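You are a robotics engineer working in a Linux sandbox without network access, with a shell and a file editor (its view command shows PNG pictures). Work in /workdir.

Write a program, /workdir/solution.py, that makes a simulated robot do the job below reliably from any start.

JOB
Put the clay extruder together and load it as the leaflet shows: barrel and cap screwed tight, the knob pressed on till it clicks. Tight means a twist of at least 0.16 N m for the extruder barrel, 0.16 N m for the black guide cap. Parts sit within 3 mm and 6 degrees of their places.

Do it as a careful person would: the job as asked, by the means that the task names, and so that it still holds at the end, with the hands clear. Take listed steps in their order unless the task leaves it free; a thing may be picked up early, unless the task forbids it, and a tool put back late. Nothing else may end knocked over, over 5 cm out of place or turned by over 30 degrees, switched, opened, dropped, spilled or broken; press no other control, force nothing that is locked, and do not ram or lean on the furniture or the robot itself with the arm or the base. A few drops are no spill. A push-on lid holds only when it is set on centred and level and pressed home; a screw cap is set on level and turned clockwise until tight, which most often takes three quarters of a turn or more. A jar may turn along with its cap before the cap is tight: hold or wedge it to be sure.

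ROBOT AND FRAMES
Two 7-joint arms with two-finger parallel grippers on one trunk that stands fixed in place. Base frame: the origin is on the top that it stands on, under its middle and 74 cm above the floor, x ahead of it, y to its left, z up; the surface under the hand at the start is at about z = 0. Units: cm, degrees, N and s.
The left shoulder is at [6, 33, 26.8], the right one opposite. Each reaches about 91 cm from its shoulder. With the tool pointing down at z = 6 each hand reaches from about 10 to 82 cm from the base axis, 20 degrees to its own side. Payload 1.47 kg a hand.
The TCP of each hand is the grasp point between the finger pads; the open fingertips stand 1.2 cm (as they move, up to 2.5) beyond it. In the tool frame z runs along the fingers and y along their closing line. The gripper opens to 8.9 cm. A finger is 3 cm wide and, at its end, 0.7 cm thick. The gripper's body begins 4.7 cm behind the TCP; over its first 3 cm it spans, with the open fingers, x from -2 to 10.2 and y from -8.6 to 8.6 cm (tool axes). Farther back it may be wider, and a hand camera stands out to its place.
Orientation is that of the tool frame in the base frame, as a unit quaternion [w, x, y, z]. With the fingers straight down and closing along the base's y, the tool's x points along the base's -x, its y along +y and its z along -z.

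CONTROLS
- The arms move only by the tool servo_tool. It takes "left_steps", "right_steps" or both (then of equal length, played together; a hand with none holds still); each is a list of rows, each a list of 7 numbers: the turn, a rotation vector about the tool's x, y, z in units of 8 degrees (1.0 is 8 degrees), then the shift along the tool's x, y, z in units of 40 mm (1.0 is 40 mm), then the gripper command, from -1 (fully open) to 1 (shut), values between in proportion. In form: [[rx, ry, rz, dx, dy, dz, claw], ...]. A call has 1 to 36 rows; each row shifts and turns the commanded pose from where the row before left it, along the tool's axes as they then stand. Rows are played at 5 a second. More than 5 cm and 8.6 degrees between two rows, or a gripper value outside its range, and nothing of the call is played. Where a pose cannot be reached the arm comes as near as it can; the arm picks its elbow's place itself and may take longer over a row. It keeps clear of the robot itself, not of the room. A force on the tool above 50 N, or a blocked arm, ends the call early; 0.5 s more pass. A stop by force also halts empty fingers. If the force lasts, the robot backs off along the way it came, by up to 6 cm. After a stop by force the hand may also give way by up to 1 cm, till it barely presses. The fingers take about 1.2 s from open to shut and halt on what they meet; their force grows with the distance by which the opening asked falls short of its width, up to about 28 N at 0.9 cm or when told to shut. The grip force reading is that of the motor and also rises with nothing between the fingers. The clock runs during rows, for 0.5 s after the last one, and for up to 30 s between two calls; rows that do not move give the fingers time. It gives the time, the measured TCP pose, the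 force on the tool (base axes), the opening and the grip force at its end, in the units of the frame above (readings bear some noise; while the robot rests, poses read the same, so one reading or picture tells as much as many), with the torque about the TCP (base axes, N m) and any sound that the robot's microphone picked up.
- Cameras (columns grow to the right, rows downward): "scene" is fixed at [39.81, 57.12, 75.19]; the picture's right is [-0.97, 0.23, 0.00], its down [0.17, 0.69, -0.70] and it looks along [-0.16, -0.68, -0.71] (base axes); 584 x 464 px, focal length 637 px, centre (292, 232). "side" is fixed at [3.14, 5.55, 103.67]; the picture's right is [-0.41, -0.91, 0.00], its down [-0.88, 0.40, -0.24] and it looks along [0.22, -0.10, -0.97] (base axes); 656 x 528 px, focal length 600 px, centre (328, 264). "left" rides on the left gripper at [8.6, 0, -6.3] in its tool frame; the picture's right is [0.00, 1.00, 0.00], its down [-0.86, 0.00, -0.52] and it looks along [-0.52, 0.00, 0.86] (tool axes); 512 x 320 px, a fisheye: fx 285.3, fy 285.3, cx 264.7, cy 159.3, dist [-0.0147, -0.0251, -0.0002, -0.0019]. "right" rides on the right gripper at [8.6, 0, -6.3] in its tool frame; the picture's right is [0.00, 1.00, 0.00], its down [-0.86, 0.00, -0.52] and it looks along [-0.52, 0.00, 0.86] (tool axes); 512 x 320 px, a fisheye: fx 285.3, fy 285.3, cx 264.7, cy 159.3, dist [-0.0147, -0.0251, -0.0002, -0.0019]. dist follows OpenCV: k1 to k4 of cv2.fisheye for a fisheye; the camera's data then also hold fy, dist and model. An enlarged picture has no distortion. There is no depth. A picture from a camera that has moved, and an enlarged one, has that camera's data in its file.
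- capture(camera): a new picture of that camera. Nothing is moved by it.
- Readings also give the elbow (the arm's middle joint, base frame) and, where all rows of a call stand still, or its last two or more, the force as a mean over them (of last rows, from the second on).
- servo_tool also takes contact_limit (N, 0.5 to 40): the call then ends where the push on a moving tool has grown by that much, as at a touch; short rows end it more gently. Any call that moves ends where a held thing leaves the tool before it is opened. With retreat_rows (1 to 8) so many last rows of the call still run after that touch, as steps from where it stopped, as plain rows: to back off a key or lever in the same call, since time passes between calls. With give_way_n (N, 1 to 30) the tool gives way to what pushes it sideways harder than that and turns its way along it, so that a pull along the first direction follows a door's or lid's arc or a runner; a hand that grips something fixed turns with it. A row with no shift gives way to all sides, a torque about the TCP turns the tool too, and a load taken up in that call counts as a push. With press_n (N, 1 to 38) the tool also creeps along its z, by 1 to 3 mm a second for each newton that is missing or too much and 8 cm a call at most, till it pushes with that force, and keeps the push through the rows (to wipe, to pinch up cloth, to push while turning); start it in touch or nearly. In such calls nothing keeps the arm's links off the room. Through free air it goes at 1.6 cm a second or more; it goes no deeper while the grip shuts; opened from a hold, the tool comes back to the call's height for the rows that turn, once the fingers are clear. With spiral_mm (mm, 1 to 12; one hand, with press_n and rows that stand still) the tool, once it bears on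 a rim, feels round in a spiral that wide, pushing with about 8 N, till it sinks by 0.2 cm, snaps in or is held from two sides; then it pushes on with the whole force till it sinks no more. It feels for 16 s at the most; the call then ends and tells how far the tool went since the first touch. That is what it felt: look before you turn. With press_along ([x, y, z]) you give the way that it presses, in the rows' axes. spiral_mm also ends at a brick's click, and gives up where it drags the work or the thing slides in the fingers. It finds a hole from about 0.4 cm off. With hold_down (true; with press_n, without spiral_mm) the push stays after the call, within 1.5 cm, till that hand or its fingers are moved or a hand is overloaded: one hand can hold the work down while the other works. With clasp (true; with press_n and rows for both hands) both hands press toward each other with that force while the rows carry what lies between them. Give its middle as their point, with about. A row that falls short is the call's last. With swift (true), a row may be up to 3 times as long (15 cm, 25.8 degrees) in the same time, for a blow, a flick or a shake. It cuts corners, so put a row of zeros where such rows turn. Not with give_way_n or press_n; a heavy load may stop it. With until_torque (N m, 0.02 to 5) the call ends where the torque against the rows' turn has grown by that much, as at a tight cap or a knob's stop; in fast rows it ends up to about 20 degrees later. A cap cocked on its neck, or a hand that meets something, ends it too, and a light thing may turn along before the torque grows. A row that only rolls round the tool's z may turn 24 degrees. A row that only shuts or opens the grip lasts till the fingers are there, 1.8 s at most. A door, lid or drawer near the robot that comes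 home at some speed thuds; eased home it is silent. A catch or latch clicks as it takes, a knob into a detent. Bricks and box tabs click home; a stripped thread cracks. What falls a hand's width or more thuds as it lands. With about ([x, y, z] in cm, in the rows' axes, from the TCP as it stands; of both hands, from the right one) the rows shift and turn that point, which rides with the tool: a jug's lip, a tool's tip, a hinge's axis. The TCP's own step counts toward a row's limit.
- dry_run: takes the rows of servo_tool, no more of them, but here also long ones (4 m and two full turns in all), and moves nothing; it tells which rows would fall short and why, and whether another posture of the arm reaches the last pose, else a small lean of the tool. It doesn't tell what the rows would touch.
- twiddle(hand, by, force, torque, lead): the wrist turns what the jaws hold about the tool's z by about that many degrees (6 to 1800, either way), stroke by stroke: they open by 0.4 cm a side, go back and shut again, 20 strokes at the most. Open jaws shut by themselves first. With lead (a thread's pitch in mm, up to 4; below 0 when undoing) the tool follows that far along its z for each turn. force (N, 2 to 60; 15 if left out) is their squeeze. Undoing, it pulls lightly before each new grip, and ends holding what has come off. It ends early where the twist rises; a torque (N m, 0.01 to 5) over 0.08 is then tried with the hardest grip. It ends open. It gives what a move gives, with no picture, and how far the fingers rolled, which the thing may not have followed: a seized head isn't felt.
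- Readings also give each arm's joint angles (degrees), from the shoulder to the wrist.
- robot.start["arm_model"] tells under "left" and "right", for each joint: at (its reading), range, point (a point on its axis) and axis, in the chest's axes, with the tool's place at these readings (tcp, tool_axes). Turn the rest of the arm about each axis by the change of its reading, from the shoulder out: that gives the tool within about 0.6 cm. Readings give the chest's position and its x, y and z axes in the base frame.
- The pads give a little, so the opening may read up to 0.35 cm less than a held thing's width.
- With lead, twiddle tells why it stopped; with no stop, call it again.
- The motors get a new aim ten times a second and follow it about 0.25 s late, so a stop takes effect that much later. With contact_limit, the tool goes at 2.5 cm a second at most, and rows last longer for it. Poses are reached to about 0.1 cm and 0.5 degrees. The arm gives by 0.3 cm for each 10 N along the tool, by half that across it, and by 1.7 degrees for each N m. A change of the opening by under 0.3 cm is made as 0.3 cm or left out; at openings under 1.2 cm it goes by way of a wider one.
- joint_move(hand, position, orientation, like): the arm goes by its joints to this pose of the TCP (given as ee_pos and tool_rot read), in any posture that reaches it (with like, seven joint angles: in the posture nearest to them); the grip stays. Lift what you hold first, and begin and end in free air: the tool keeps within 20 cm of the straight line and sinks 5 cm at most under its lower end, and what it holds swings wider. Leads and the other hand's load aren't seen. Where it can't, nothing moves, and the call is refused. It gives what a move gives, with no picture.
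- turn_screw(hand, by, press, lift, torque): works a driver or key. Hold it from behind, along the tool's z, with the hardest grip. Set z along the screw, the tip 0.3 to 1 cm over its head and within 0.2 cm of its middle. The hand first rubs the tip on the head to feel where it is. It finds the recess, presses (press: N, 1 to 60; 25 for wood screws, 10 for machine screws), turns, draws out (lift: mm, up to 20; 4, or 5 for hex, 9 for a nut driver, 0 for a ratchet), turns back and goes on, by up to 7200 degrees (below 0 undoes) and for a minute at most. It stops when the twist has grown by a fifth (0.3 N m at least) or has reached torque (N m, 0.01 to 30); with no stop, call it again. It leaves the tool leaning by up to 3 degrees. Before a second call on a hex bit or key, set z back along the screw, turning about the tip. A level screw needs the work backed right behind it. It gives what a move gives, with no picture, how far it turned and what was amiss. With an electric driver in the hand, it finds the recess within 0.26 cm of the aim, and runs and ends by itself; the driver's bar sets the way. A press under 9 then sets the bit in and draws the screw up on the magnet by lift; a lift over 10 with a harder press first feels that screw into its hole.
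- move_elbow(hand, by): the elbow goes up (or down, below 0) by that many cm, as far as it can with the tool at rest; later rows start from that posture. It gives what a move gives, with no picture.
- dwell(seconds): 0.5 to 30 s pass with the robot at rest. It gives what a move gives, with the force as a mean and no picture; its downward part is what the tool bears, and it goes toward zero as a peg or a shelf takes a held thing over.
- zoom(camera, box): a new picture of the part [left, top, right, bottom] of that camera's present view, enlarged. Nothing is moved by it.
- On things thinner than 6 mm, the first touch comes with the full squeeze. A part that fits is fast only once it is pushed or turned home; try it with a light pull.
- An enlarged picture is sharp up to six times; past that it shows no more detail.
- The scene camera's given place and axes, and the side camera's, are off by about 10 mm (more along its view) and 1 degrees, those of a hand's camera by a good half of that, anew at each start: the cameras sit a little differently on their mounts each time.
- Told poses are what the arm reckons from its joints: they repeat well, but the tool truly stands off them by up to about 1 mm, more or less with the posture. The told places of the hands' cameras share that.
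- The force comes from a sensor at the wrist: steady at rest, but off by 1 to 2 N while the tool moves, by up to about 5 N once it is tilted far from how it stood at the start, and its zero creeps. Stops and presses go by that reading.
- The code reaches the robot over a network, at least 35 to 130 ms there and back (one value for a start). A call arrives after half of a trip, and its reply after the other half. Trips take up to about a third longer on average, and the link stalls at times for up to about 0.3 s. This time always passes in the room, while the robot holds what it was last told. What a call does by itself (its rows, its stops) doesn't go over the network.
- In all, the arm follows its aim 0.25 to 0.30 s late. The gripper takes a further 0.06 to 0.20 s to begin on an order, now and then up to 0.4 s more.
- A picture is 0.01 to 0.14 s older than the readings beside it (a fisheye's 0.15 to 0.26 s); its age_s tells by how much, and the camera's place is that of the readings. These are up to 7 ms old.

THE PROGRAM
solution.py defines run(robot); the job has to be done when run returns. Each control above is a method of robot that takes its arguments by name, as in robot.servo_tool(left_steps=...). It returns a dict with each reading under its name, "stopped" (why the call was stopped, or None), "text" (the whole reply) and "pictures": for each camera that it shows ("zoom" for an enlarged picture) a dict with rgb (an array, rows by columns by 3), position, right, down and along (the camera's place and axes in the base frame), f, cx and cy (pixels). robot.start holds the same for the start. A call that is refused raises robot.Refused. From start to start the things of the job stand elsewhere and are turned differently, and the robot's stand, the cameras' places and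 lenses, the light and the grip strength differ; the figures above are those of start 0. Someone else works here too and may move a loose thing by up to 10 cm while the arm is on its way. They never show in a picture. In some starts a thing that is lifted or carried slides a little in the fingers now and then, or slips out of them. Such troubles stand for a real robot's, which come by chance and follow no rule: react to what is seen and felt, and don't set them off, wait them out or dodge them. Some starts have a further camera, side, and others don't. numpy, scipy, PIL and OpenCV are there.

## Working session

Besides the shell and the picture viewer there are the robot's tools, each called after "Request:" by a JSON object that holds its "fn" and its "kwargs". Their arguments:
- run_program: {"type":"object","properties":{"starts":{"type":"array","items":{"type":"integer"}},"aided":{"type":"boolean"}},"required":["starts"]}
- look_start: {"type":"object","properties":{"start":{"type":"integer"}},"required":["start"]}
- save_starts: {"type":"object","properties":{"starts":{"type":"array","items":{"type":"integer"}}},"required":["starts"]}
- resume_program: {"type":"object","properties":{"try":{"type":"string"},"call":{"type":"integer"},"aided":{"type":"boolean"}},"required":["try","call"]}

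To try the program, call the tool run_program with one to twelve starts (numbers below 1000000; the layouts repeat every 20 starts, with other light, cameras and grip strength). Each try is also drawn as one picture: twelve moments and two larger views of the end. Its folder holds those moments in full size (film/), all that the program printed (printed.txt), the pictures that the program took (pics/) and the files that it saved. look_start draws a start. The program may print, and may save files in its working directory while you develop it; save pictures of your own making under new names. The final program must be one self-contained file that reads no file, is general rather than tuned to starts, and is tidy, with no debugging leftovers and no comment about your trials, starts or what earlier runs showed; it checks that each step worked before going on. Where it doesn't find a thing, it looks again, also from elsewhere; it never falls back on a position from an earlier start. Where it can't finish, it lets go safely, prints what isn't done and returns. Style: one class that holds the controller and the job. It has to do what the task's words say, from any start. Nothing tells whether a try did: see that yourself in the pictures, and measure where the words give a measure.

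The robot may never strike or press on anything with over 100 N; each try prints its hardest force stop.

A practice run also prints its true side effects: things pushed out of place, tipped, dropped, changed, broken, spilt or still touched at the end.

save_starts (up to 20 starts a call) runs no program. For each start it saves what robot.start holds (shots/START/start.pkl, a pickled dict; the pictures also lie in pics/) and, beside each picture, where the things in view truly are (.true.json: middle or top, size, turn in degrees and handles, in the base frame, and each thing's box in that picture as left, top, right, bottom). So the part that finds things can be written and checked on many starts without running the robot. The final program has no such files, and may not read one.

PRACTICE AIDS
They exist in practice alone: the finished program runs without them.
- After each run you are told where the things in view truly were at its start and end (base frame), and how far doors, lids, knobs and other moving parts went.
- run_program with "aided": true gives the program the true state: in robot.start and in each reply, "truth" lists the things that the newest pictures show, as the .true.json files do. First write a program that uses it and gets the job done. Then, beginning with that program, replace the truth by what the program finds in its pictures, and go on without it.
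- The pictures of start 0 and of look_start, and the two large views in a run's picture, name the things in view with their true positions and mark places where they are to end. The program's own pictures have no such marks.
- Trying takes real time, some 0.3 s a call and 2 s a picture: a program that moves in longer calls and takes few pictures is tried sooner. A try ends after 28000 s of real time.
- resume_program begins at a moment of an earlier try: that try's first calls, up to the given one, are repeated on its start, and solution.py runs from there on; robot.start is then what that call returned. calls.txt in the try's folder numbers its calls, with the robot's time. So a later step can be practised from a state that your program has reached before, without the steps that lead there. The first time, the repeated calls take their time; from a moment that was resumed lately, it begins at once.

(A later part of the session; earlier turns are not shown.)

View /workdir/runs/023_start24/film.png

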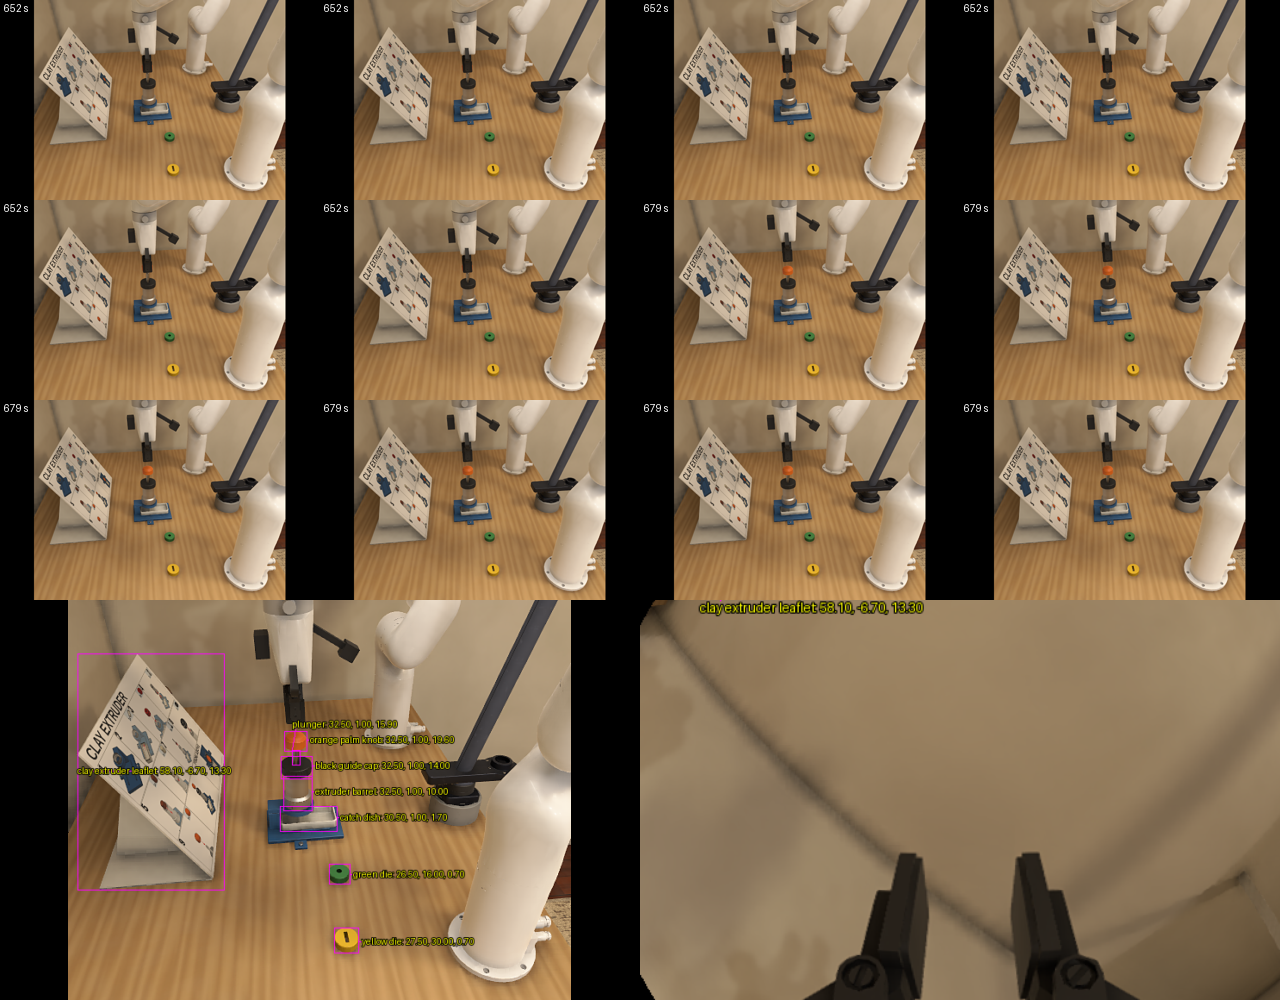

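```bash
cd /workdir && wc -l src/*.py dev/* build.sh && cat build.sh && cat src/a_head.py src/b_parts.py src/c_motion.py
```

```text
   100 src/a_head.py
    99 src/b_parts.py
   371 src/c_motion.py
   344 src/d_vision.py
   108 src/e_look.py
   202 src/f_handle.py
   109 src/g_job.py
    47 dev/base.py
    10 dev/ed.py
    79 dev/fit.py
    76 dev/hook.py
    39 dev/kin.py
    39 dev/off.py
    19 dev/p1.py
    24 dev/p2.py
    20 dev/p3.py
    13 dev/p4.py
    14 dev/p5.py
    26 dev/p6.py
    90 dev/probe.py
    13 dev/res.sh
    12 dev/truth.py
     3 build.sh
  1857 total
#!/bin/sh
# build.sh [dev hook]: join the sources into solution.py
cd /workdir; cat src/*.py $1 > solution.py; python3 -c "import solution"
"""Put the clay extruder together and load it, in the order of its leaflet.

Units are cm, degrees, N and N m. A pose is a 4 x 4 matrix in the base frame; a
part's own frame has its origin under its middle and its z along its axis.
"""
import heapq
from itertools import islice, product
from types import SimpleNamespace

import cv2
import numpy as np
from scipy.spatial import ConvexHull
from scipy.spatial.transform import Rotation

HANDS = ("left", "right")
OTHER = {"left": "right", "right": "left"}
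UP = np.array([0.0, 0.0, 1.0])
WIDE_OPEN = 8.88
TRAVEL_FLOOR = 8.0  # hands and loads travel above every loose thing
WORK_RADIUS = 56.0  # how far from the stand a loose thing is looked for
HOVER = 11.0  # how far above a grip the hand takes its first look
DESCENT = (HOVER, 5, 2.5, 0)
LEEWAY = 1.8  # how much wider than a thing the fingers open


class Trouble(Exception):
    """A step did not go as it should."""


def pose(shift=(0, 0, 0), turn=(0, 0, 0)):
    """The pose with this origin and this rotation vector."""
    matrix = np.eye(4)
    matrix[:3, :3] = Rotation.from_rotvec(np.radians(turn)).as_matrix()
    matrix[:3, 3] = shift
    return matrix


def turn_of(matrix):
    """The rotation vector of a pose."""
    return Rotation.from_matrix(matrix[..., :3, :3]).as_rotvec(degrees=True)


def apply(matrix, points):
    """Points carried by a pose, or by each of a stack of poses."""
    return points @ np.swapaxes(matrix[..., :3, :3], -1, -2) + matrix[..., None, :3, 3]


def moved(matrix, shift):
    """A pose shifted along the base's axes."""
    return pose(shift) @ matrix


def downward(point, yaw, tilt=0.0):
    """A tool pose with the fingers down, leant by tilt about their closing line."""
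    return pose(point, (0, 0, yaw)) @ pose(turn=(0, 180 + tilt, 0))


def heading(vector):
    return np.degrees(np.arctan2(vector[1], vector[0]))


def lathe(*profile, centre=(0.0, 0.0)):
    """Corners of the convex body of revolution through these (radius, height)."""
    angle = np.linspace(0, 2 * np.pi, 64, endpoint=False)
    return np.vstack([np.c_[centre[0] + r * np.cos(angle), centre[1] + r * np.sin(angle),
                            np.full(len(angle), z)] for r, z in profile])


def slab(xs, ys, zs, corner=0.06):
    """Corners of a box whose upright edges are rounded."""
    ring = lathe((corner, 0.0))[::2, :2]
    ring += np.where(ring >= 0, [xs[1] - corner, ys[1] - corner], [xs[0] + corner, ys[0] + corner])
    return np.vstack([np.c_[ring, np.full(len(ring), z)] for z in zs])


def prism(at, half=(0.0, 0.0), rounding=0.0, heights=(0.0, 1.0), offset=0.0):
    """An upright obstacle: a rectangle round a pose's origin, grown by rounding."""
    axis = at[:2, 0] / np.linalg.norm(at[:2, 0])
    return [*(at[:2, 3] + offset * axis), *axis, *half, rounding, *heights]


def fingertip(opening):
    """How far the fingertips stand beyond the TCP; they swing on 5.5 cm links."""
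    return np.sqrt(5.5 ** 2 - (opening / 2 - 0.9) ** 2) - 3.0


# The right arm as spheres (link, x, y, z from its foot with all joints at zero, radius).
# The left arm is its mirror image.
ARM_SPHERES = np.array([
    (0, 0, 0, 3, 5.2), (0, 0, 0, 8, 5.2), (0, 0, 0, 13, 5.2), (0, 0, 0, 18, 5.2),
    (1, 0, 0, 23, 5.2), (1, 0, -1, 26.8, 5.5), (1, 0, 6.5, 26.8, 5.5),
    (2, 0, 7, 33, 5.5), (2, 0, 6, 40, 5.5), (2, 0, 0, 41, 5.5),
    (3, 0, 0, 48, 5.3), (3, 2, 0, 53, 5.3), (3, 5.25, 0, 56, 5.5),
    (4, 5.25, -6.5, 56, 5.2), (4, 1.5, -6, 61, 5), (4, -2.5, -5, 66, 5), (4, -2.5, 0, 66, 5),
    (4, -2.5, 0, 71, 4.8), (5, -2.5, 0, 76, 4.8), (5, -2.5, -3.5, 81, 4.4),
    (5, -2.5, -6, 86, 4.2), (5, -2.5, -6, 90.3, 4.4),
    (6, -2.5, 2, 90.3, 4.8), (6, -6.3, 0, 91.5, 4.6), (6, -10.1, 0, 93, 4.6)])
MAST_SPHERES = np.array([(-0.24 * (z - 12), 0, z, 2.8) for z in range(13, 110, 3)])
ROBOT_PRISMS = [prism(pose(), rounding=5.1, heights=(0, 10)),
                prism(pose(), (8.6, 2.3), 0.5, (9.5, 12.7), offset=-2.4)]
# The fixed trunk and the arms' feet, as far as they hide the table from a camera.
TRUNK_SPHERES = np.array([(0, 0, z, 5.0) for z in (0, 3, 6, 8)] + [(x, 0, 11, 3.0) for x in (-6, -2, 2, 4.5)])


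def shape(colour, pieces, grip=(0, 0, 0), rests=((0, 0),), marks=(), round_=True, coloured=None):
    """What is known of a thing.

    pieces are its convex solids, of which the first `coloured` have its colour; marks are flat
    outlines on it. grip is its width where it is taken, how high above its foot the fingertips
    end when it stands, and where along its axis it is taken otherwise. rests are the ways in
    which it can lie (tilt, height of its origin), the usual one first.
    """
    corners = np.vstack(pieces)
    spheres = []
    for piece in pieces:
        low, high = piece.min(axis=0), piece.max(axis=0)
        radius = (high - low).min() / 2
        steps = [np.linspace(a + radius, b - radius, int((b - a) / (2 * radius) + 0.95)) for a, b in zip(low, high)]
        centres = np.stack(np.meshgrid(*steps), axis=-1).reshape(-1, 3)
        if round_:
            spans = np.maximum(np.hypot(centres[:, :1], centres[:, 1:2]), 1e-6)
            centres[:, :2] *= np.minimum(1, (high[0] - radius) / spans)
        spheres.append(np.c_[centres, np.full(len(centres), radius)])
    faces = [np.unique(ConvexHull(piece).equations.round(4), axis=0) for piece in pieces]
    return SimpleNamespace(colour=colour, pieces=pieces, marks=list(marks), rests=rests,
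                           width=grip[0], pinch=grip[1], waist=grip[2],
                           round=round_, coloured=coloured or len(pieces), corners=corners, faces=faces,
                           height=corners[:, 2].max(), spheres=np.vstack(spheres))


UNSEEN, WOOD, PALE, BLACK, BROWN, RED, ORANGE, GREEN, YELLOW, BLUE = range(10)
DISC = [lathe((1.7, 0), (1.8, 0.1), (1.8, 1.3), (1.7, 1.4))]
PLUG = [lathe((1.48, 0), (1.6, 0.12), (1.6, 2.3), (1.48, 2.42))]
SQUARE_HOLE = np.array([(x, y, 1.4) for x in (-0.6, 0.6) for y in (-0.6, 0.6)])
PARTS = {
    "dish": shape(PALE, [np.vstack([slab((-5.37, 5.37), (-2.37, 2.37), (0,), 0.45),
                                    slab((-5.5, 5.5), (-2.5, 2.5), (0.2, 1.8), 0.58)])], (5.0, 0.6, 1.0),
                  marks=[slab((-5.24, -5.22), (-1.9, 1.9), (1.8,), 0.01)], round_=False),
    "die": shape(RED, DISC, (3.6, 0.7, 0.7), ((0, 0), (90, 1.8)), [SQUARE_HOLE]),
    "barrel": shape(PALE, [lathe((2.6, 0), (2.7, 0.1), (2.7, 2.04), (2.2, 2.5)),
                           lathe((2.2, 2.5), (2.2, 7.2), (2.12, 8.0))],
                    (4.4, 4.6, 5.2), ((95, 2.85), (0, 0), (180, 8.0)), [lathe((1.7, 8.0)), lathe((2.24, 0))]),
    "brown plug": shape(BROWN, PLUG, (3.2, 1.1, 1.2), ((0, 0), (90, 1.6))),
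    "white plug": shape(PALE, PLUG, (3.2, 1.1, 1.2), ((0, 0), (90, 1.6))),
    "plunger": shape(BLACK, [lathe((1.57, 0), (1.65, 0.08), (1.65, 1.07)), lathe((0.6, 1.07), (0.6, 5.9)),
                             lathe((0.4, 5.9), (0.4, 6.7), (0.3, 6.8))],
                     (1.2, 2.4, 4.2), ((0, 0), (102, 1.84)), coloured=1),
    "cap": shape(BLACK, [lathe((2.75, 0), (2.8, 0.05), (2.8, 1.55), (2.75, 1.6))], (5.6, 0.35, 0.8),
                 ((0, 0), (90, 2.8))),
    "knob": shape(ORANGE, [lathe((1.8, 0), (1.9, 0.1), (1.9, 1.48), (1.62, 1.97), (0.81, 2.14), (0.1, 2.2))],
                  (3.8, 0.25, 0.8), ((0, 0), (90, 1.9))),
    "green die": shape(GREEN, DISC),
    "yellow die": shape(YELLOW, DISC),
    # The stand's origin is under its collar, and its x points to the post.
    "stand": shape(BLUE, [slab((-8.47, 6.17), (-4.975, 4.975), (0, 0.8)), slab((-1.1, 1.1), (-7.17, 7.17), (0, 0.62)),
                          slab((3.65, 5.78), (-1.52, 1.52), (0.8, 5.89)), slab((2.5, 5.78), (-1.52, 1.52), (4.88, 5.89)),
                          lathe((3.19, 4.88), (3.19, 5.89)), lathe((2.14, 5.89), (2.14, 6.86), (2.09, 6.91)),
                          lathe((0.4, 0.62), (0.4, 0.9), centre=(0, 6.19)),
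                          lathe((0.4, 0.62), (0.4, 0.9), centre=(0, -6.19))], round_=False, coloured=5),
}
LOOSE = [name for name in PARTS if name != "stand"]
ENCLOSED = ("die", "brown plug", "white plug")
# The leaflet's origin is the middle of its lower edge; its x points to its back.
LEAFLET = np.array([(x, y, z) for y in (-21, 21) for x, z in ((0, 0), (14.1, 26.5), (19.3, 26.5), (19.3, 0))])
# Colours as (red less green, blue less green, brightness), in logarithms and against the table's wood.
COLOURS = np.float32([
           (WOOD, 0, 0, 0), (WOOD, 0, 0, -0.4), (WOOD, -0.04, 0.06, 0), (PALE, -0.18, 0.26, 0.35),
           (PALE, -0.16, 0.22, 0.0), (BLACK, -0.2, 0.3, -0.6), (BLACK, -0.12, 0.2, -0.9),
           (BROWN, 0.27, 0.03, -0.33), (BROWN, 0.24, 0.04, -0.7), (RED, 0.5, 0.2, -0.3),
           (RED, 0.27, 0.2, -0.05), (RED, 0.55, 0.2, -0.7), (ORANGE, 0.37, -0.27, -0.1),
           (ORANGE, 0.25, -0.14, 0.05), (GREEN, -0.52, -0.05, -0.2), (YELLOW, 0, -0.36, 0.05),
           (BLUE, -0.46, 0.6, -0.15), (BLUE, -0.46, 0.6, -0.6)])
TINTS = np.float32([(1, 0, 1 / 3), (-1, -1, 1 / 3), (0, 1, 1 / 3)])
# Where each hand looks from above, as (hand, x, y, yaw).
STATIONS = {hand: [(hand, x, side * y, side * yaw) for x, y, yaw in
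                   ((30, 24, 0), (36, -4, 0), (20, 2, 0), (46, 12, 0), (34, 34, 60), (34, 0, 180), (20, 20, -60))]
            for hand, side in (("left", 1), ("right", -1))}


class Extruder:
    """Controller and job."""

    def __init__(self, robot):
        self.robot = robot
        self.state = robot.start
        self.random = np.random.default_rng(0)
        self.arms = {hand: self.read_arm(hand) for hand in HANDS}
        self.claws = {hand: -1.0 for hand in HANDS}
        self.loads = {hand: None for hand in HANDS}
        self.aims = {hand: self.tool(hand) for hand in HANDS}
        self.mounts = {hand: self.read_mount(hand) for hand in HANDS}
        self.stands = {}
        self.rays = {}
        self.lenses = {hand: self.view(hand, robot.start["pictures"][hand]) for hand in HANDS}
        self.busy = None
        self.stand = self.leaflet = None
        self.things = {}
        self.fitted = {}
        self.start_discs = [(x, y, r + 2) for hand in HANDS for x, y, _, r in self.body(hand)]

    # ---- kinematics ----

    def read_arm(self, hand):
        """One arm's joints, tool and spheres as they stand at the start."""
        start = self.robot.start
        model = start["arm_model"][hand]
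        chest = pose(start["chest position"])
        chest[:3, :3] = np.array(start["chest axes"]).T
        axes = np.array(model["axis"]) @ chest[:3, :3].T
        axes /= np.linalg.norm(axes, axis=1, keepdims=True)
        tool = pose(model["tcp"], Rotation.from_matrix(np.array(model["tool_axes"]).T).as_rotvec(degrees=True))
        arm = SimpleNamespace(at=np.array(model["at"]), limits=np.array(model["range"]), axes=axes,
                              points=apply(chest, np.array(model["point"])), tool=chest @ tool)
        arm.foot = arm.points[0] * [1, 1, 0]
        upright = self.links(arm, np.zeros((1, 7)))[0, ARM_SPHERES[:, 0].astype(int)]
        centres = ARM_SPHERES[:, 1:4] * [1, -np.sign(arm.foot[1]), 1] + arm.foot
        arm.centres = apply(np.linalg.inv(upright), centres[:, None])
        return arm

    @staticmethod
    def links(arm, joints):
        """For each row of joint angles, how each link has moved since the start."""
        frames = np.tile(np.eye(4), (len(joints), 8, 1, 1))
        turns = np.radians(joints - arm.at)[..., None] * arm.axes
        turns = Rotation.from_rotvec(turns.reshape(-1, 3)).as_matrix().reshape(-1, 7, 3, 3)
        frames[:, 1:, :3, :3] = turns
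        frames[:, 1:, :3, 3] = arm.points - np.einsum("njab,jb->nja", turns, arm.points)
        for joint in range(1, 8):
            frames[:, joint] = frames[:, joint - 1] @ frames[:, joint]
        return frames

    def tools(self, hand, joints):
        arm = self.arms[hand]
        return self.links(arm, np.atleast_2d(joints))[:, 7] @ arm.tool

    def solve(self, hand, joints, goals, freedom=1.0, rounds=12):
        """Joint angles near those given that put the tool at the goals, and whether they do."""
        arm = self.arms[hand]
        joints = np.array(joints, float)
        for _ in range(rounds):
            frames = self.links(arm, joints)
            tool = frames[:, 7] @ arm.tool
            axes = np.einsum("njab,jb->nja", frames[:, :7, :3, :3], arm.axes)
            points = apply(frames[:, :7], arm.points[:, None])[:, :, 0]
            twist = turn_of(goals[..., :3, :3] @ np.swapaxes(tool[:, :3, :3], 1, 2))
            error = np.c_[goals[..., :3, 3] - tool[:, :3, 3], 30 * np.radians(twist)]
            slope = np.concatenate([np.cross(axes, tool[:, None, :3, 3] - points), 30 * axes], axis=2)
            slope *= np.reshape(freedom, (-1, 1))
            pull = np.linalg.solve(np.swapaxes(slope, 1, 2) @ slope + np.eye(6), error[..., None])
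            step = np.degrees(slope @ pull)[..., 0] * freedom
            joints += step * 30 / np.maximum(np.abs(step).max(axis=1, keepdims=True), 30)
        return joints, np.linalg.norm(error, axis=1) < 0.1

    def postures(self, hand, goals):
        """Several postures for each goal, with the elbow in different places."""
        arm = self.arms[hand]
        seeds = np.array([[-swivel, 0, swivel, 100, 0, wrist, 0]
                          for swivel, wrist in ((0, 80), (30, 80), (-30, 80), (60, 80), (-60, 80), (0, -20))])
        owner = np.repeat(np.arange(len(goals)), len(seeds))
        joints = np.tile(seeds, (len(goals), 1)).astype(float)
        wrists = goals[owner, :3, 3] - 24 * goals[owner, :3, 2] - arm.foot
        joints[:, 0] += heading(wrists.T) * arm.axes[0, 2]
        tool = self.tools(hand, joints)
        across = np.einsum("na,nab->bn", goals[owner, :3, 0], tool[:, :3, :2])
        joints[:, 6] = heading(across) * np.sign(arm.axes[6] @ arm.tool[:3, 2])
        joints, _ = self.solve(hand, joints, goals[owner], np.array([1, 1, 0.15, 1, 1, 1, 1]), rounds=14)
        joints, reached = self.solve(hand, joints, goals[owner], rounds=4)
        joints = (joints + 180) % 360 - 180
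        good = reached & (self.joint_room(hand, joints) > 0)
        return joints[good], owner[good]

    def joint_room(self, hand, joints):
        """Degrees left to the nearest joint limit, less a reserve."""
        limits = self.arms[hand].limits
        return np.minimum(joints - limits[:, 0], limits[:, 1] - joints).min(axis=-1) - 6
< truncated lines 304-322 >
...es, and its tool poses."""
        arm = self.arms[hand]
        frames = self.links(arm, np.atleast_2d(joints))
        centres = apply(frames[:, ARM_SPHERES[:, 0].astype(int)], arm.centres)[:, :, 0]
        return centres, frames[:, 7] @ arm.tool

    def body(self, hand, folded=False):
        """One arm with its hand, as spheres where it now stands or where it would be folded up."""
        centres, tools = self.arm_spheres(hand, self.folds(hand)[0] if folded else self.joints(hand))
        spheres = self.hand_spheres(self.opening(hand))
        return np.vstack([np.c_[centres[0], ARM_SPHERES[:, 4]],
                          np.c_[apply(tools[0] if folded else self.tool(hand), spheres[:, :3]), spheres[:, 3]]])

    def prisms(self, skip=()):
        """Everything low that stands on the table, except what is named."""
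        found = ROBOT_PRISMS + [prism(pose(arm.foot), rounding=6.4, heights=(0, 1.5)) for arm in self.arms.values()]
        if self.stand is not None and "stand" not in skip:
            found += [prism(self.stand, (7.35, 5), 0, (0, 1.1), offset=-1.15),
                      prism(self.stand, (1.2, 7.2), 0, (0, 0.9)), prism(self.stand, (2.3, 1.6), 0, (0, 5.9), 3.5),
                      prism(self.stand, rounding=3.2, heights=(4.8, 6.9))]
            found += [piece for name, at in self.fitted.items() for piece in self.footprint(name, at)]
        for name, at in self.things.items():
            if name not in skip:
                found += self.footprint(name, at)
        return np.array(found)

    @staticmethod
    def footprint(name, at):
        """A part at a pose, as one prism for each of its convex pieces."""
        found = []
        for piece in PARTS[name].pieces:
            corners = apply(at, piece)
            middle, size, yaw = cv2.minAreaRect(corners[:, :2].astype(np.float32))
            rounding = min(size) / 2 if name != "dish" and abs(at[2, 2]) > 0.9 else 0.0
            found.append(prism(pose((*middle, 0), (0, 0, yaw)), np.array(size) / 2 - rounding, rounding,
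                               (corners[:, 2].min(), corners[:, 2].max())))
        return found

    def room(self):
        """Half planes round the area that the robot and the things show to be free of walls."""
        discs = [(*arm.foot[:2], 14) for arm in self.arms.values()] + self.start_discs
        discs += [(*at[:2, 3], 16) for at in self.things.values()]
        ring = np.vstack([lathe((r, 0), centre=(x, y))[::4, :2] for x, y, r in discs])
        behind = np.array([-1.0, 0.0]) if self.stand is None else -self.stand[:2, 0]
        return ConvexHull(np.vstack([ring, ring + 40 * behind])).equations

    def gaps(self, hand, centres, radii, skip=(), floor=0.0):
        """For each set of spheres, its least distance from all but the hand's own arm."""
        x, y, z = np.moveaxis(centres.astype(np.float32), -1, 0)
        gap = z - floor
        for px, py, cos, sin, half_x, half_y, rounding, low, high in self.prisms(skip).astype(np.float32):
            along = np.abs((x - px) * cos + (y - py) * sin) - half_x
            across = np.abs((y - py) * cos - (x - px) * sin) - half_y
            side = np.hypot(np.maximum(along, 0), np.maximum(across, 0)) - rounding
            gap = np.minimum(gap, np.hypot(np.maximum(side, 0), np.maximum(np.maximum(low - z, z - high), 0)))
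        walls = self.room()
        gap = np.minimum(gap, 2 - (centres[..., :2] @ walls[:, :2].T + walls[:, 2]).max(axis=-1))
        if self.leaflet is not None:
            faces = ConvexHull(apply(self.leaflet, LEAFLET)).equations
            gap = np.minimum(gap, (centres @ faces[:, :3].T + faces[:, 3]).max(axis=-1) - 0.7)
        others = np.vstack([self.body(OTHER[hand], folded=OTHER[hand] == self.busy), MAST_SPHERES])
        squares = (centres ** 2).sum(-1)[..., None] - 2 * centres @ others[:, :3].T + (others[:, :3] ** 2).sum(-1)
        gap = np.minimum(gap, (np.sqrt(np.maximum(squares, 0)) - others[:, 3]).min(axis=-1) - 0.5)
        return (gap - radii).min(axis=-1)

    def arm_gaps(self, hand, joints, spheres):
        """Clearance of the arm's links from the room, and of its far end from its own shoulder."""
        centres, tools = self.arm_spheres(hand, joints)
        link, radii = ARM_SPHERES[:, 0], ARM_SPHERES[:, 4]
        outer = self.gaps(hand, centres[:, link >= 2], radii[link >= 2] + 1, floor=TRAVEL_FLOOR - 2)
        far = np.concatenate([centres[:, link >= 5], apply(tools, spheres[:, :3])], axis=1)
        far_radii = np.r_[radii[link >= 5], spheres[:, 3]]
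        spans = np.linalg.norm(far[:, :, None] - centres[:, None, link <= 2], axis=-1)
        return np.minimum(outer, (spans - far_radii[:, None] - radii[link <= 2]).min(axis=(1, 2)) - 0.5), tools

    def travel_gaps(self, hand, joints):
        """Clearance of the whole arm with its load, as it must be kept on the way."""
        spheres = self.hand_spheres(self.opening(hand), self.loads[hand])
        gap, tools = self.arm_gaps(hand, joints, spheres)
        floor = TRAVEL_FLOOR if self.leaflet is not None else 27.0
        return np.minimum(gap, self.gaps(hand, apply(tools, spheres[:, :3]), spheres[:, 3], floor=floor - 1.5))

    # ---- planning ----

    def rank(self, hand, paths, costs, spheres, skip=(), least=0.2, tries=40):
        """Of several tool paths, those that this arm can follow: (cost, index, first posture), best first."""
        paths = np.asarray(paths)
        between = paths[:, :-1].copy()
        between[..., 3] = (between[..., 3] + paths[:, 1:, :, 3]) / 2
        centres = apply(np.concatenate([paths, between], axis=1), spheres[:, :3])
        gap = self.gaps(hand, centres, spheres[:, 3], skip, floor=-50).min(axis=1)
        clear = (gap > least) & ((centres[..., 2] - spheres[:, 3]).min(axis=(1, 2)) > -0.05)
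        costs = np.asarray(costs) + 2 * np.maximum(2 - gap, 0) ** 2
        kept = np.array([index for index in np.argsort(costs) if clear[index]][:tries], int)
        if not len(kept):
            return []
        joints, owner = self.postures(hand, paths[kept, -1])
        owner = kept[owner]
        gap, room = np.full(len(owner), np.inf), np.full(len(owner), np.inf)
        for stage in reversed(range(paths.shape[1] if len(owner) else 0)):
            joints, reached = self.solve(hand, joints, paths[owner, stage])
            gap = np.minimum(gap, self.arm_gaps(hand, joints, spheres)[0])
            room = np.minimum(room, np.where(reached, self.joint_room(hand, joints), -1))
            room = np.minimum(room, joints[:, 3] - 25)  # a stretched elbow steers badly
        cost = costs[owner] + 0.5 * np.maximum(3 - gap, 0) ** 2 + 0.01 * np.maximum(25 - room, 0) ** 2
        cost += 0.004 * np.abs(joints - self.joints(hand)).sum(axis=1) + 0.01 * np.abs(joints[:, [2, 4]]).sum(axis=1)
        best = {}
        for row in np.argsort(cost):
            if gap[row] > 0 and room[row] > 0:
                best.setdefault(owner[row], (cost[row], owner[row], joints[row]))
        return list(best.values())

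    def route(self, hand, goal):
        """Postures to pass through, each joined to the next by a clear straight line of the joints."""
        nodes = np.array([self.joints(hand), goal])
        ends = self.travel_gaps(hand, nodes)

        def clear(a, b):
            share = np.linspace(0, 1, int(np.abs(nodes[a] - nodes[b]).max() / 2) + 3)[:, None]
            line = nodes[a] + share * (nodes[b] - nodes[a])
            from_ends = np.abs(line[:, None] - nodes[:2]).max(axis=2)
            need = np.minimum((ends - 0.2 + from_ends / 15).min(axis=1), 1.5)
            return (self.travel_gaps(hand, line) > need).all()

        if clear(0, 1):
            return [goal]
        tools = self.tools(hand, nodes)
        shifts = [(0, 0, 6), (0, 0, 14), (0, 0, 24), (8, 0, 12), (-8, 0, 12), (0, 10, 12), (0, -10, 12)]
        near, reached = self.solve(hand, np.repeat(nodes, len(shifts), axis=0),
                                   np.array([moved(tool, shift) for tool in tools for shift in shifts]))
        middle = nodes.mean(axis=0)
        blends = middle + (nodes[1] - middle) * self.random.uniform(-1.1, 1.1, (120, 7))
        blends += self.random.normal(0, 1, (120, 7)) * [20, 20, 10, 25, 10, 20, 30]
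        extra = np.vstack([near[reached], blends])
        extra = extra[(self.joint_room(hand, extra) > 0) & (self.travel_gaps(hand, extra) > 0.3)]
        nodes = np.vstack([nodes, extra[:60]])
        lengths = np.linalg.norm((nodes[:, None] - nodes) * [1, 1, 1, 1, 0.7, 0.7, 0.3], axis=2)
        queue, done = [(0.0, 0.0, [0])], set()
        for _ in range(600):
            if not queue:
                break
            _, length, chain = heapq.heappop(queue)
            last = chain[-1]
            if last in done or (len(chain) > 1 and not clear(chain[-2], last)):
                continue
            if last == 1:
                return list(nodes[chain[1:]])
            done.add(last)
            for node in set(range(len(nodes))) - done:
                further = length + lengths[last, node] + 15
                heapq.heappush(queue, (further + 1.5 * lengths[node, 1], further, chain + [node]))
        return None

    # ---- moving ----

    def call(self, control, **arguments):
        """Run a control and keep its readings."""
        try:
            reply = getattr(self.robot, control)(**arguments)
        except self.robot.Refused as refusal:
            raise Trouble(f"{control} was refused ({refusal})") from refusal
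        if "left_ee_pos" in reply:
            self.state = reply
        return reply

    def tool(self, hand):
        w, x, y, z = self.state[hand + "_tool_rot"]
        return pose(self.state[hand + "_ee_pos"], Rotation.from_quat([x, y, z, w]).as_rotvec(degrees=True))

    def joints(self, hand):
        return np.array(self.state[hand + "_joint angles"])

    def opening(self, hand):
        return self.state[hand + "_opening"]

    def rest(self, seconds=0.5):
        self.call("dwell", seconds=seconds)

    def rows(self, hand, goal, stride):
        """Rows that take the tool to the goal in a straight line, stride cm at a time."""
        start = self.aims[hand]
        twist, shift = turn_of(np.linalg.inv(start) @ goal), goal[:3, 3] - start[:3, 3]
        count = int(max(np.linalg.norm(shift) / stride, np.linalg.norm(twist) / 6)) + 1
        axes = [(start @ pose(turn=twist * row / count))[:3, :3] for row in range(count)]
        return [[*(twist / count / 8).tolist(), *(shift @ turned / count / 4).tolist(), self.claws[hand]]
                for turned in axes]

    def still(self, hand, count):
        return [[0.0] * 6 + [self.claws[hand]]] * count

    def play(self, hand, rows, **options):
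        """Play rows; tells why they were stopped, if they were."""
        for first in range(0, len(rows), 36):
            stopped = self.call("servo_tool", **{hand + "_steps": rows[first:first + 36]}, **options)["stopped"]
            if stopped:
                return stopped
        return None

    def head_for(self, hand, goal, stride, **options):
        """Take the tool straight toward a pose; tells why it was stopped, if it was."""
        way = (goal - self.aims[hand])[:3, 3]
        stopped = self.play(hand, self.rows(hand, goal, stride) + self.still(hand, 1), **options)
        short = way * ((goal - self.tool(hand))[:3, 3] @ way) / (way @ way + 1e-9)
        self.aims[hand] = moved(goal, -short) if stopped else goal
        if self.distance(self.tool(hand), self.aims[hand]) > 0.3:
            self.aims[hand] = self.tool(hand)
        return stopped

    @staticmethod
    def distance(one, other):
        """How far two poses are apart, a degree counting as a millimetre."""
        miss = np.linalg.inv(one) @ other
        return max(np.linalg.norm(miss[:3, 3]), 0.1 * np.linalg.norm(turn_of(miss)))

    def move(self, hand, goal, stride=3.0, **options):
        """Take the tool straight to a pose through free air."""
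        for _ in range(3):
            stopped = self.head_for(hand, goal, stride, **options)
            if stopped:
                raise Trouble(f"the {hand} hand was {stopped}")
            if self.distance(self.tool(hand), goal) < 0.16:
                return
            self.aims[hand] = self.tool(hand)
        if self.distance(self.tool(hand), goal) > 0.4:
            raise Trouble(f"the {hand} hand falls short")

    def set_opening(self, hand, opening):
        """Ask the fingers for an opening and wait till they rest."""
        self.claws[hand] = float(np.clip(1 - 2 * opening / WIDE_OPEN, -1, 1))
        self.play(hand, self.still(hand, 3))

    def travel(self, hand, goal):
        """Take the arm to a posture by a clear route, with the other arm out of the way."""
        if self.busy != hand:
            if self.busy is not None:
                self.park(self.busy)
            self.busy = hand
        return self.follow(hand, goal)

    def follow(self, hand, goal):
        """Take the arm to a posture; tells whether there was a clear route."""
        route = self.route(hand, goal)
        for posture in route or ():
            start = self.joints(hand)
            for step in self.legs(hand, start, posture):
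                tool = self.tools(hand, step)[0]
                x, y, z, w = Rotation.from_matrix(tool[:3, :3]).as_quat().tolist()
                stopped = self.call("joint_move", hand=hand, position=tool[:3, 3].tolist(),
                                    orientation=[w, x, y, z], like=step.tolist())["stopped"]
                self.aims[hand] = self.tool(hand) if stopped else tool
                if stopped:
                    raise Trouble(f"the {hand} arm was stopped: {stopped}")
        return route is not None

    def legs(self, hand, start, goal):
        """Cut a line of the joints into legs along which the tool goes nearly straight."""
        share = np.linspace(0, 1, 9)[:, None]
        points = self.tools(hand, start + share * (goal - start))[:, :3, 3]
        if np.linalg.norm(points - points[0] - share * (points[-1] - points[0]), axis=1).max() < 4.5:
            return [goal]
        middle = (start + goal) / 2
        return self.legs(hand, start, middle) + self.legs(hand, middle, goal)

    def folds(self, hand):
        """Postures in which an arm waits, high over its own foot."""
        arm = self.arms[hand]
        inward = -np.sign(arm.foot[1]) * arm.axes[0, 2]
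        return np.array([[inward * swing, lean, 0, bend, 0, 60, np.clip(self.joints(hand)[6], -150, 150)]
                         for swing in (0, 12, 25) for lean, bend in ((-30, 75), (-20, 60))])

    def park(self, hand):
        folds = self.folds(hand)
        gaps = np.minimum(self.travel_gaps(hand, folds), 2.5)
        if not any(self.follow(hand, folds[index]) for index in np.argsort(-gaps, kind="stable")):
            raise Trouble(f"the {hand} arm cannot fold up")
        if self.busy == hand:
            self.busy = None
```

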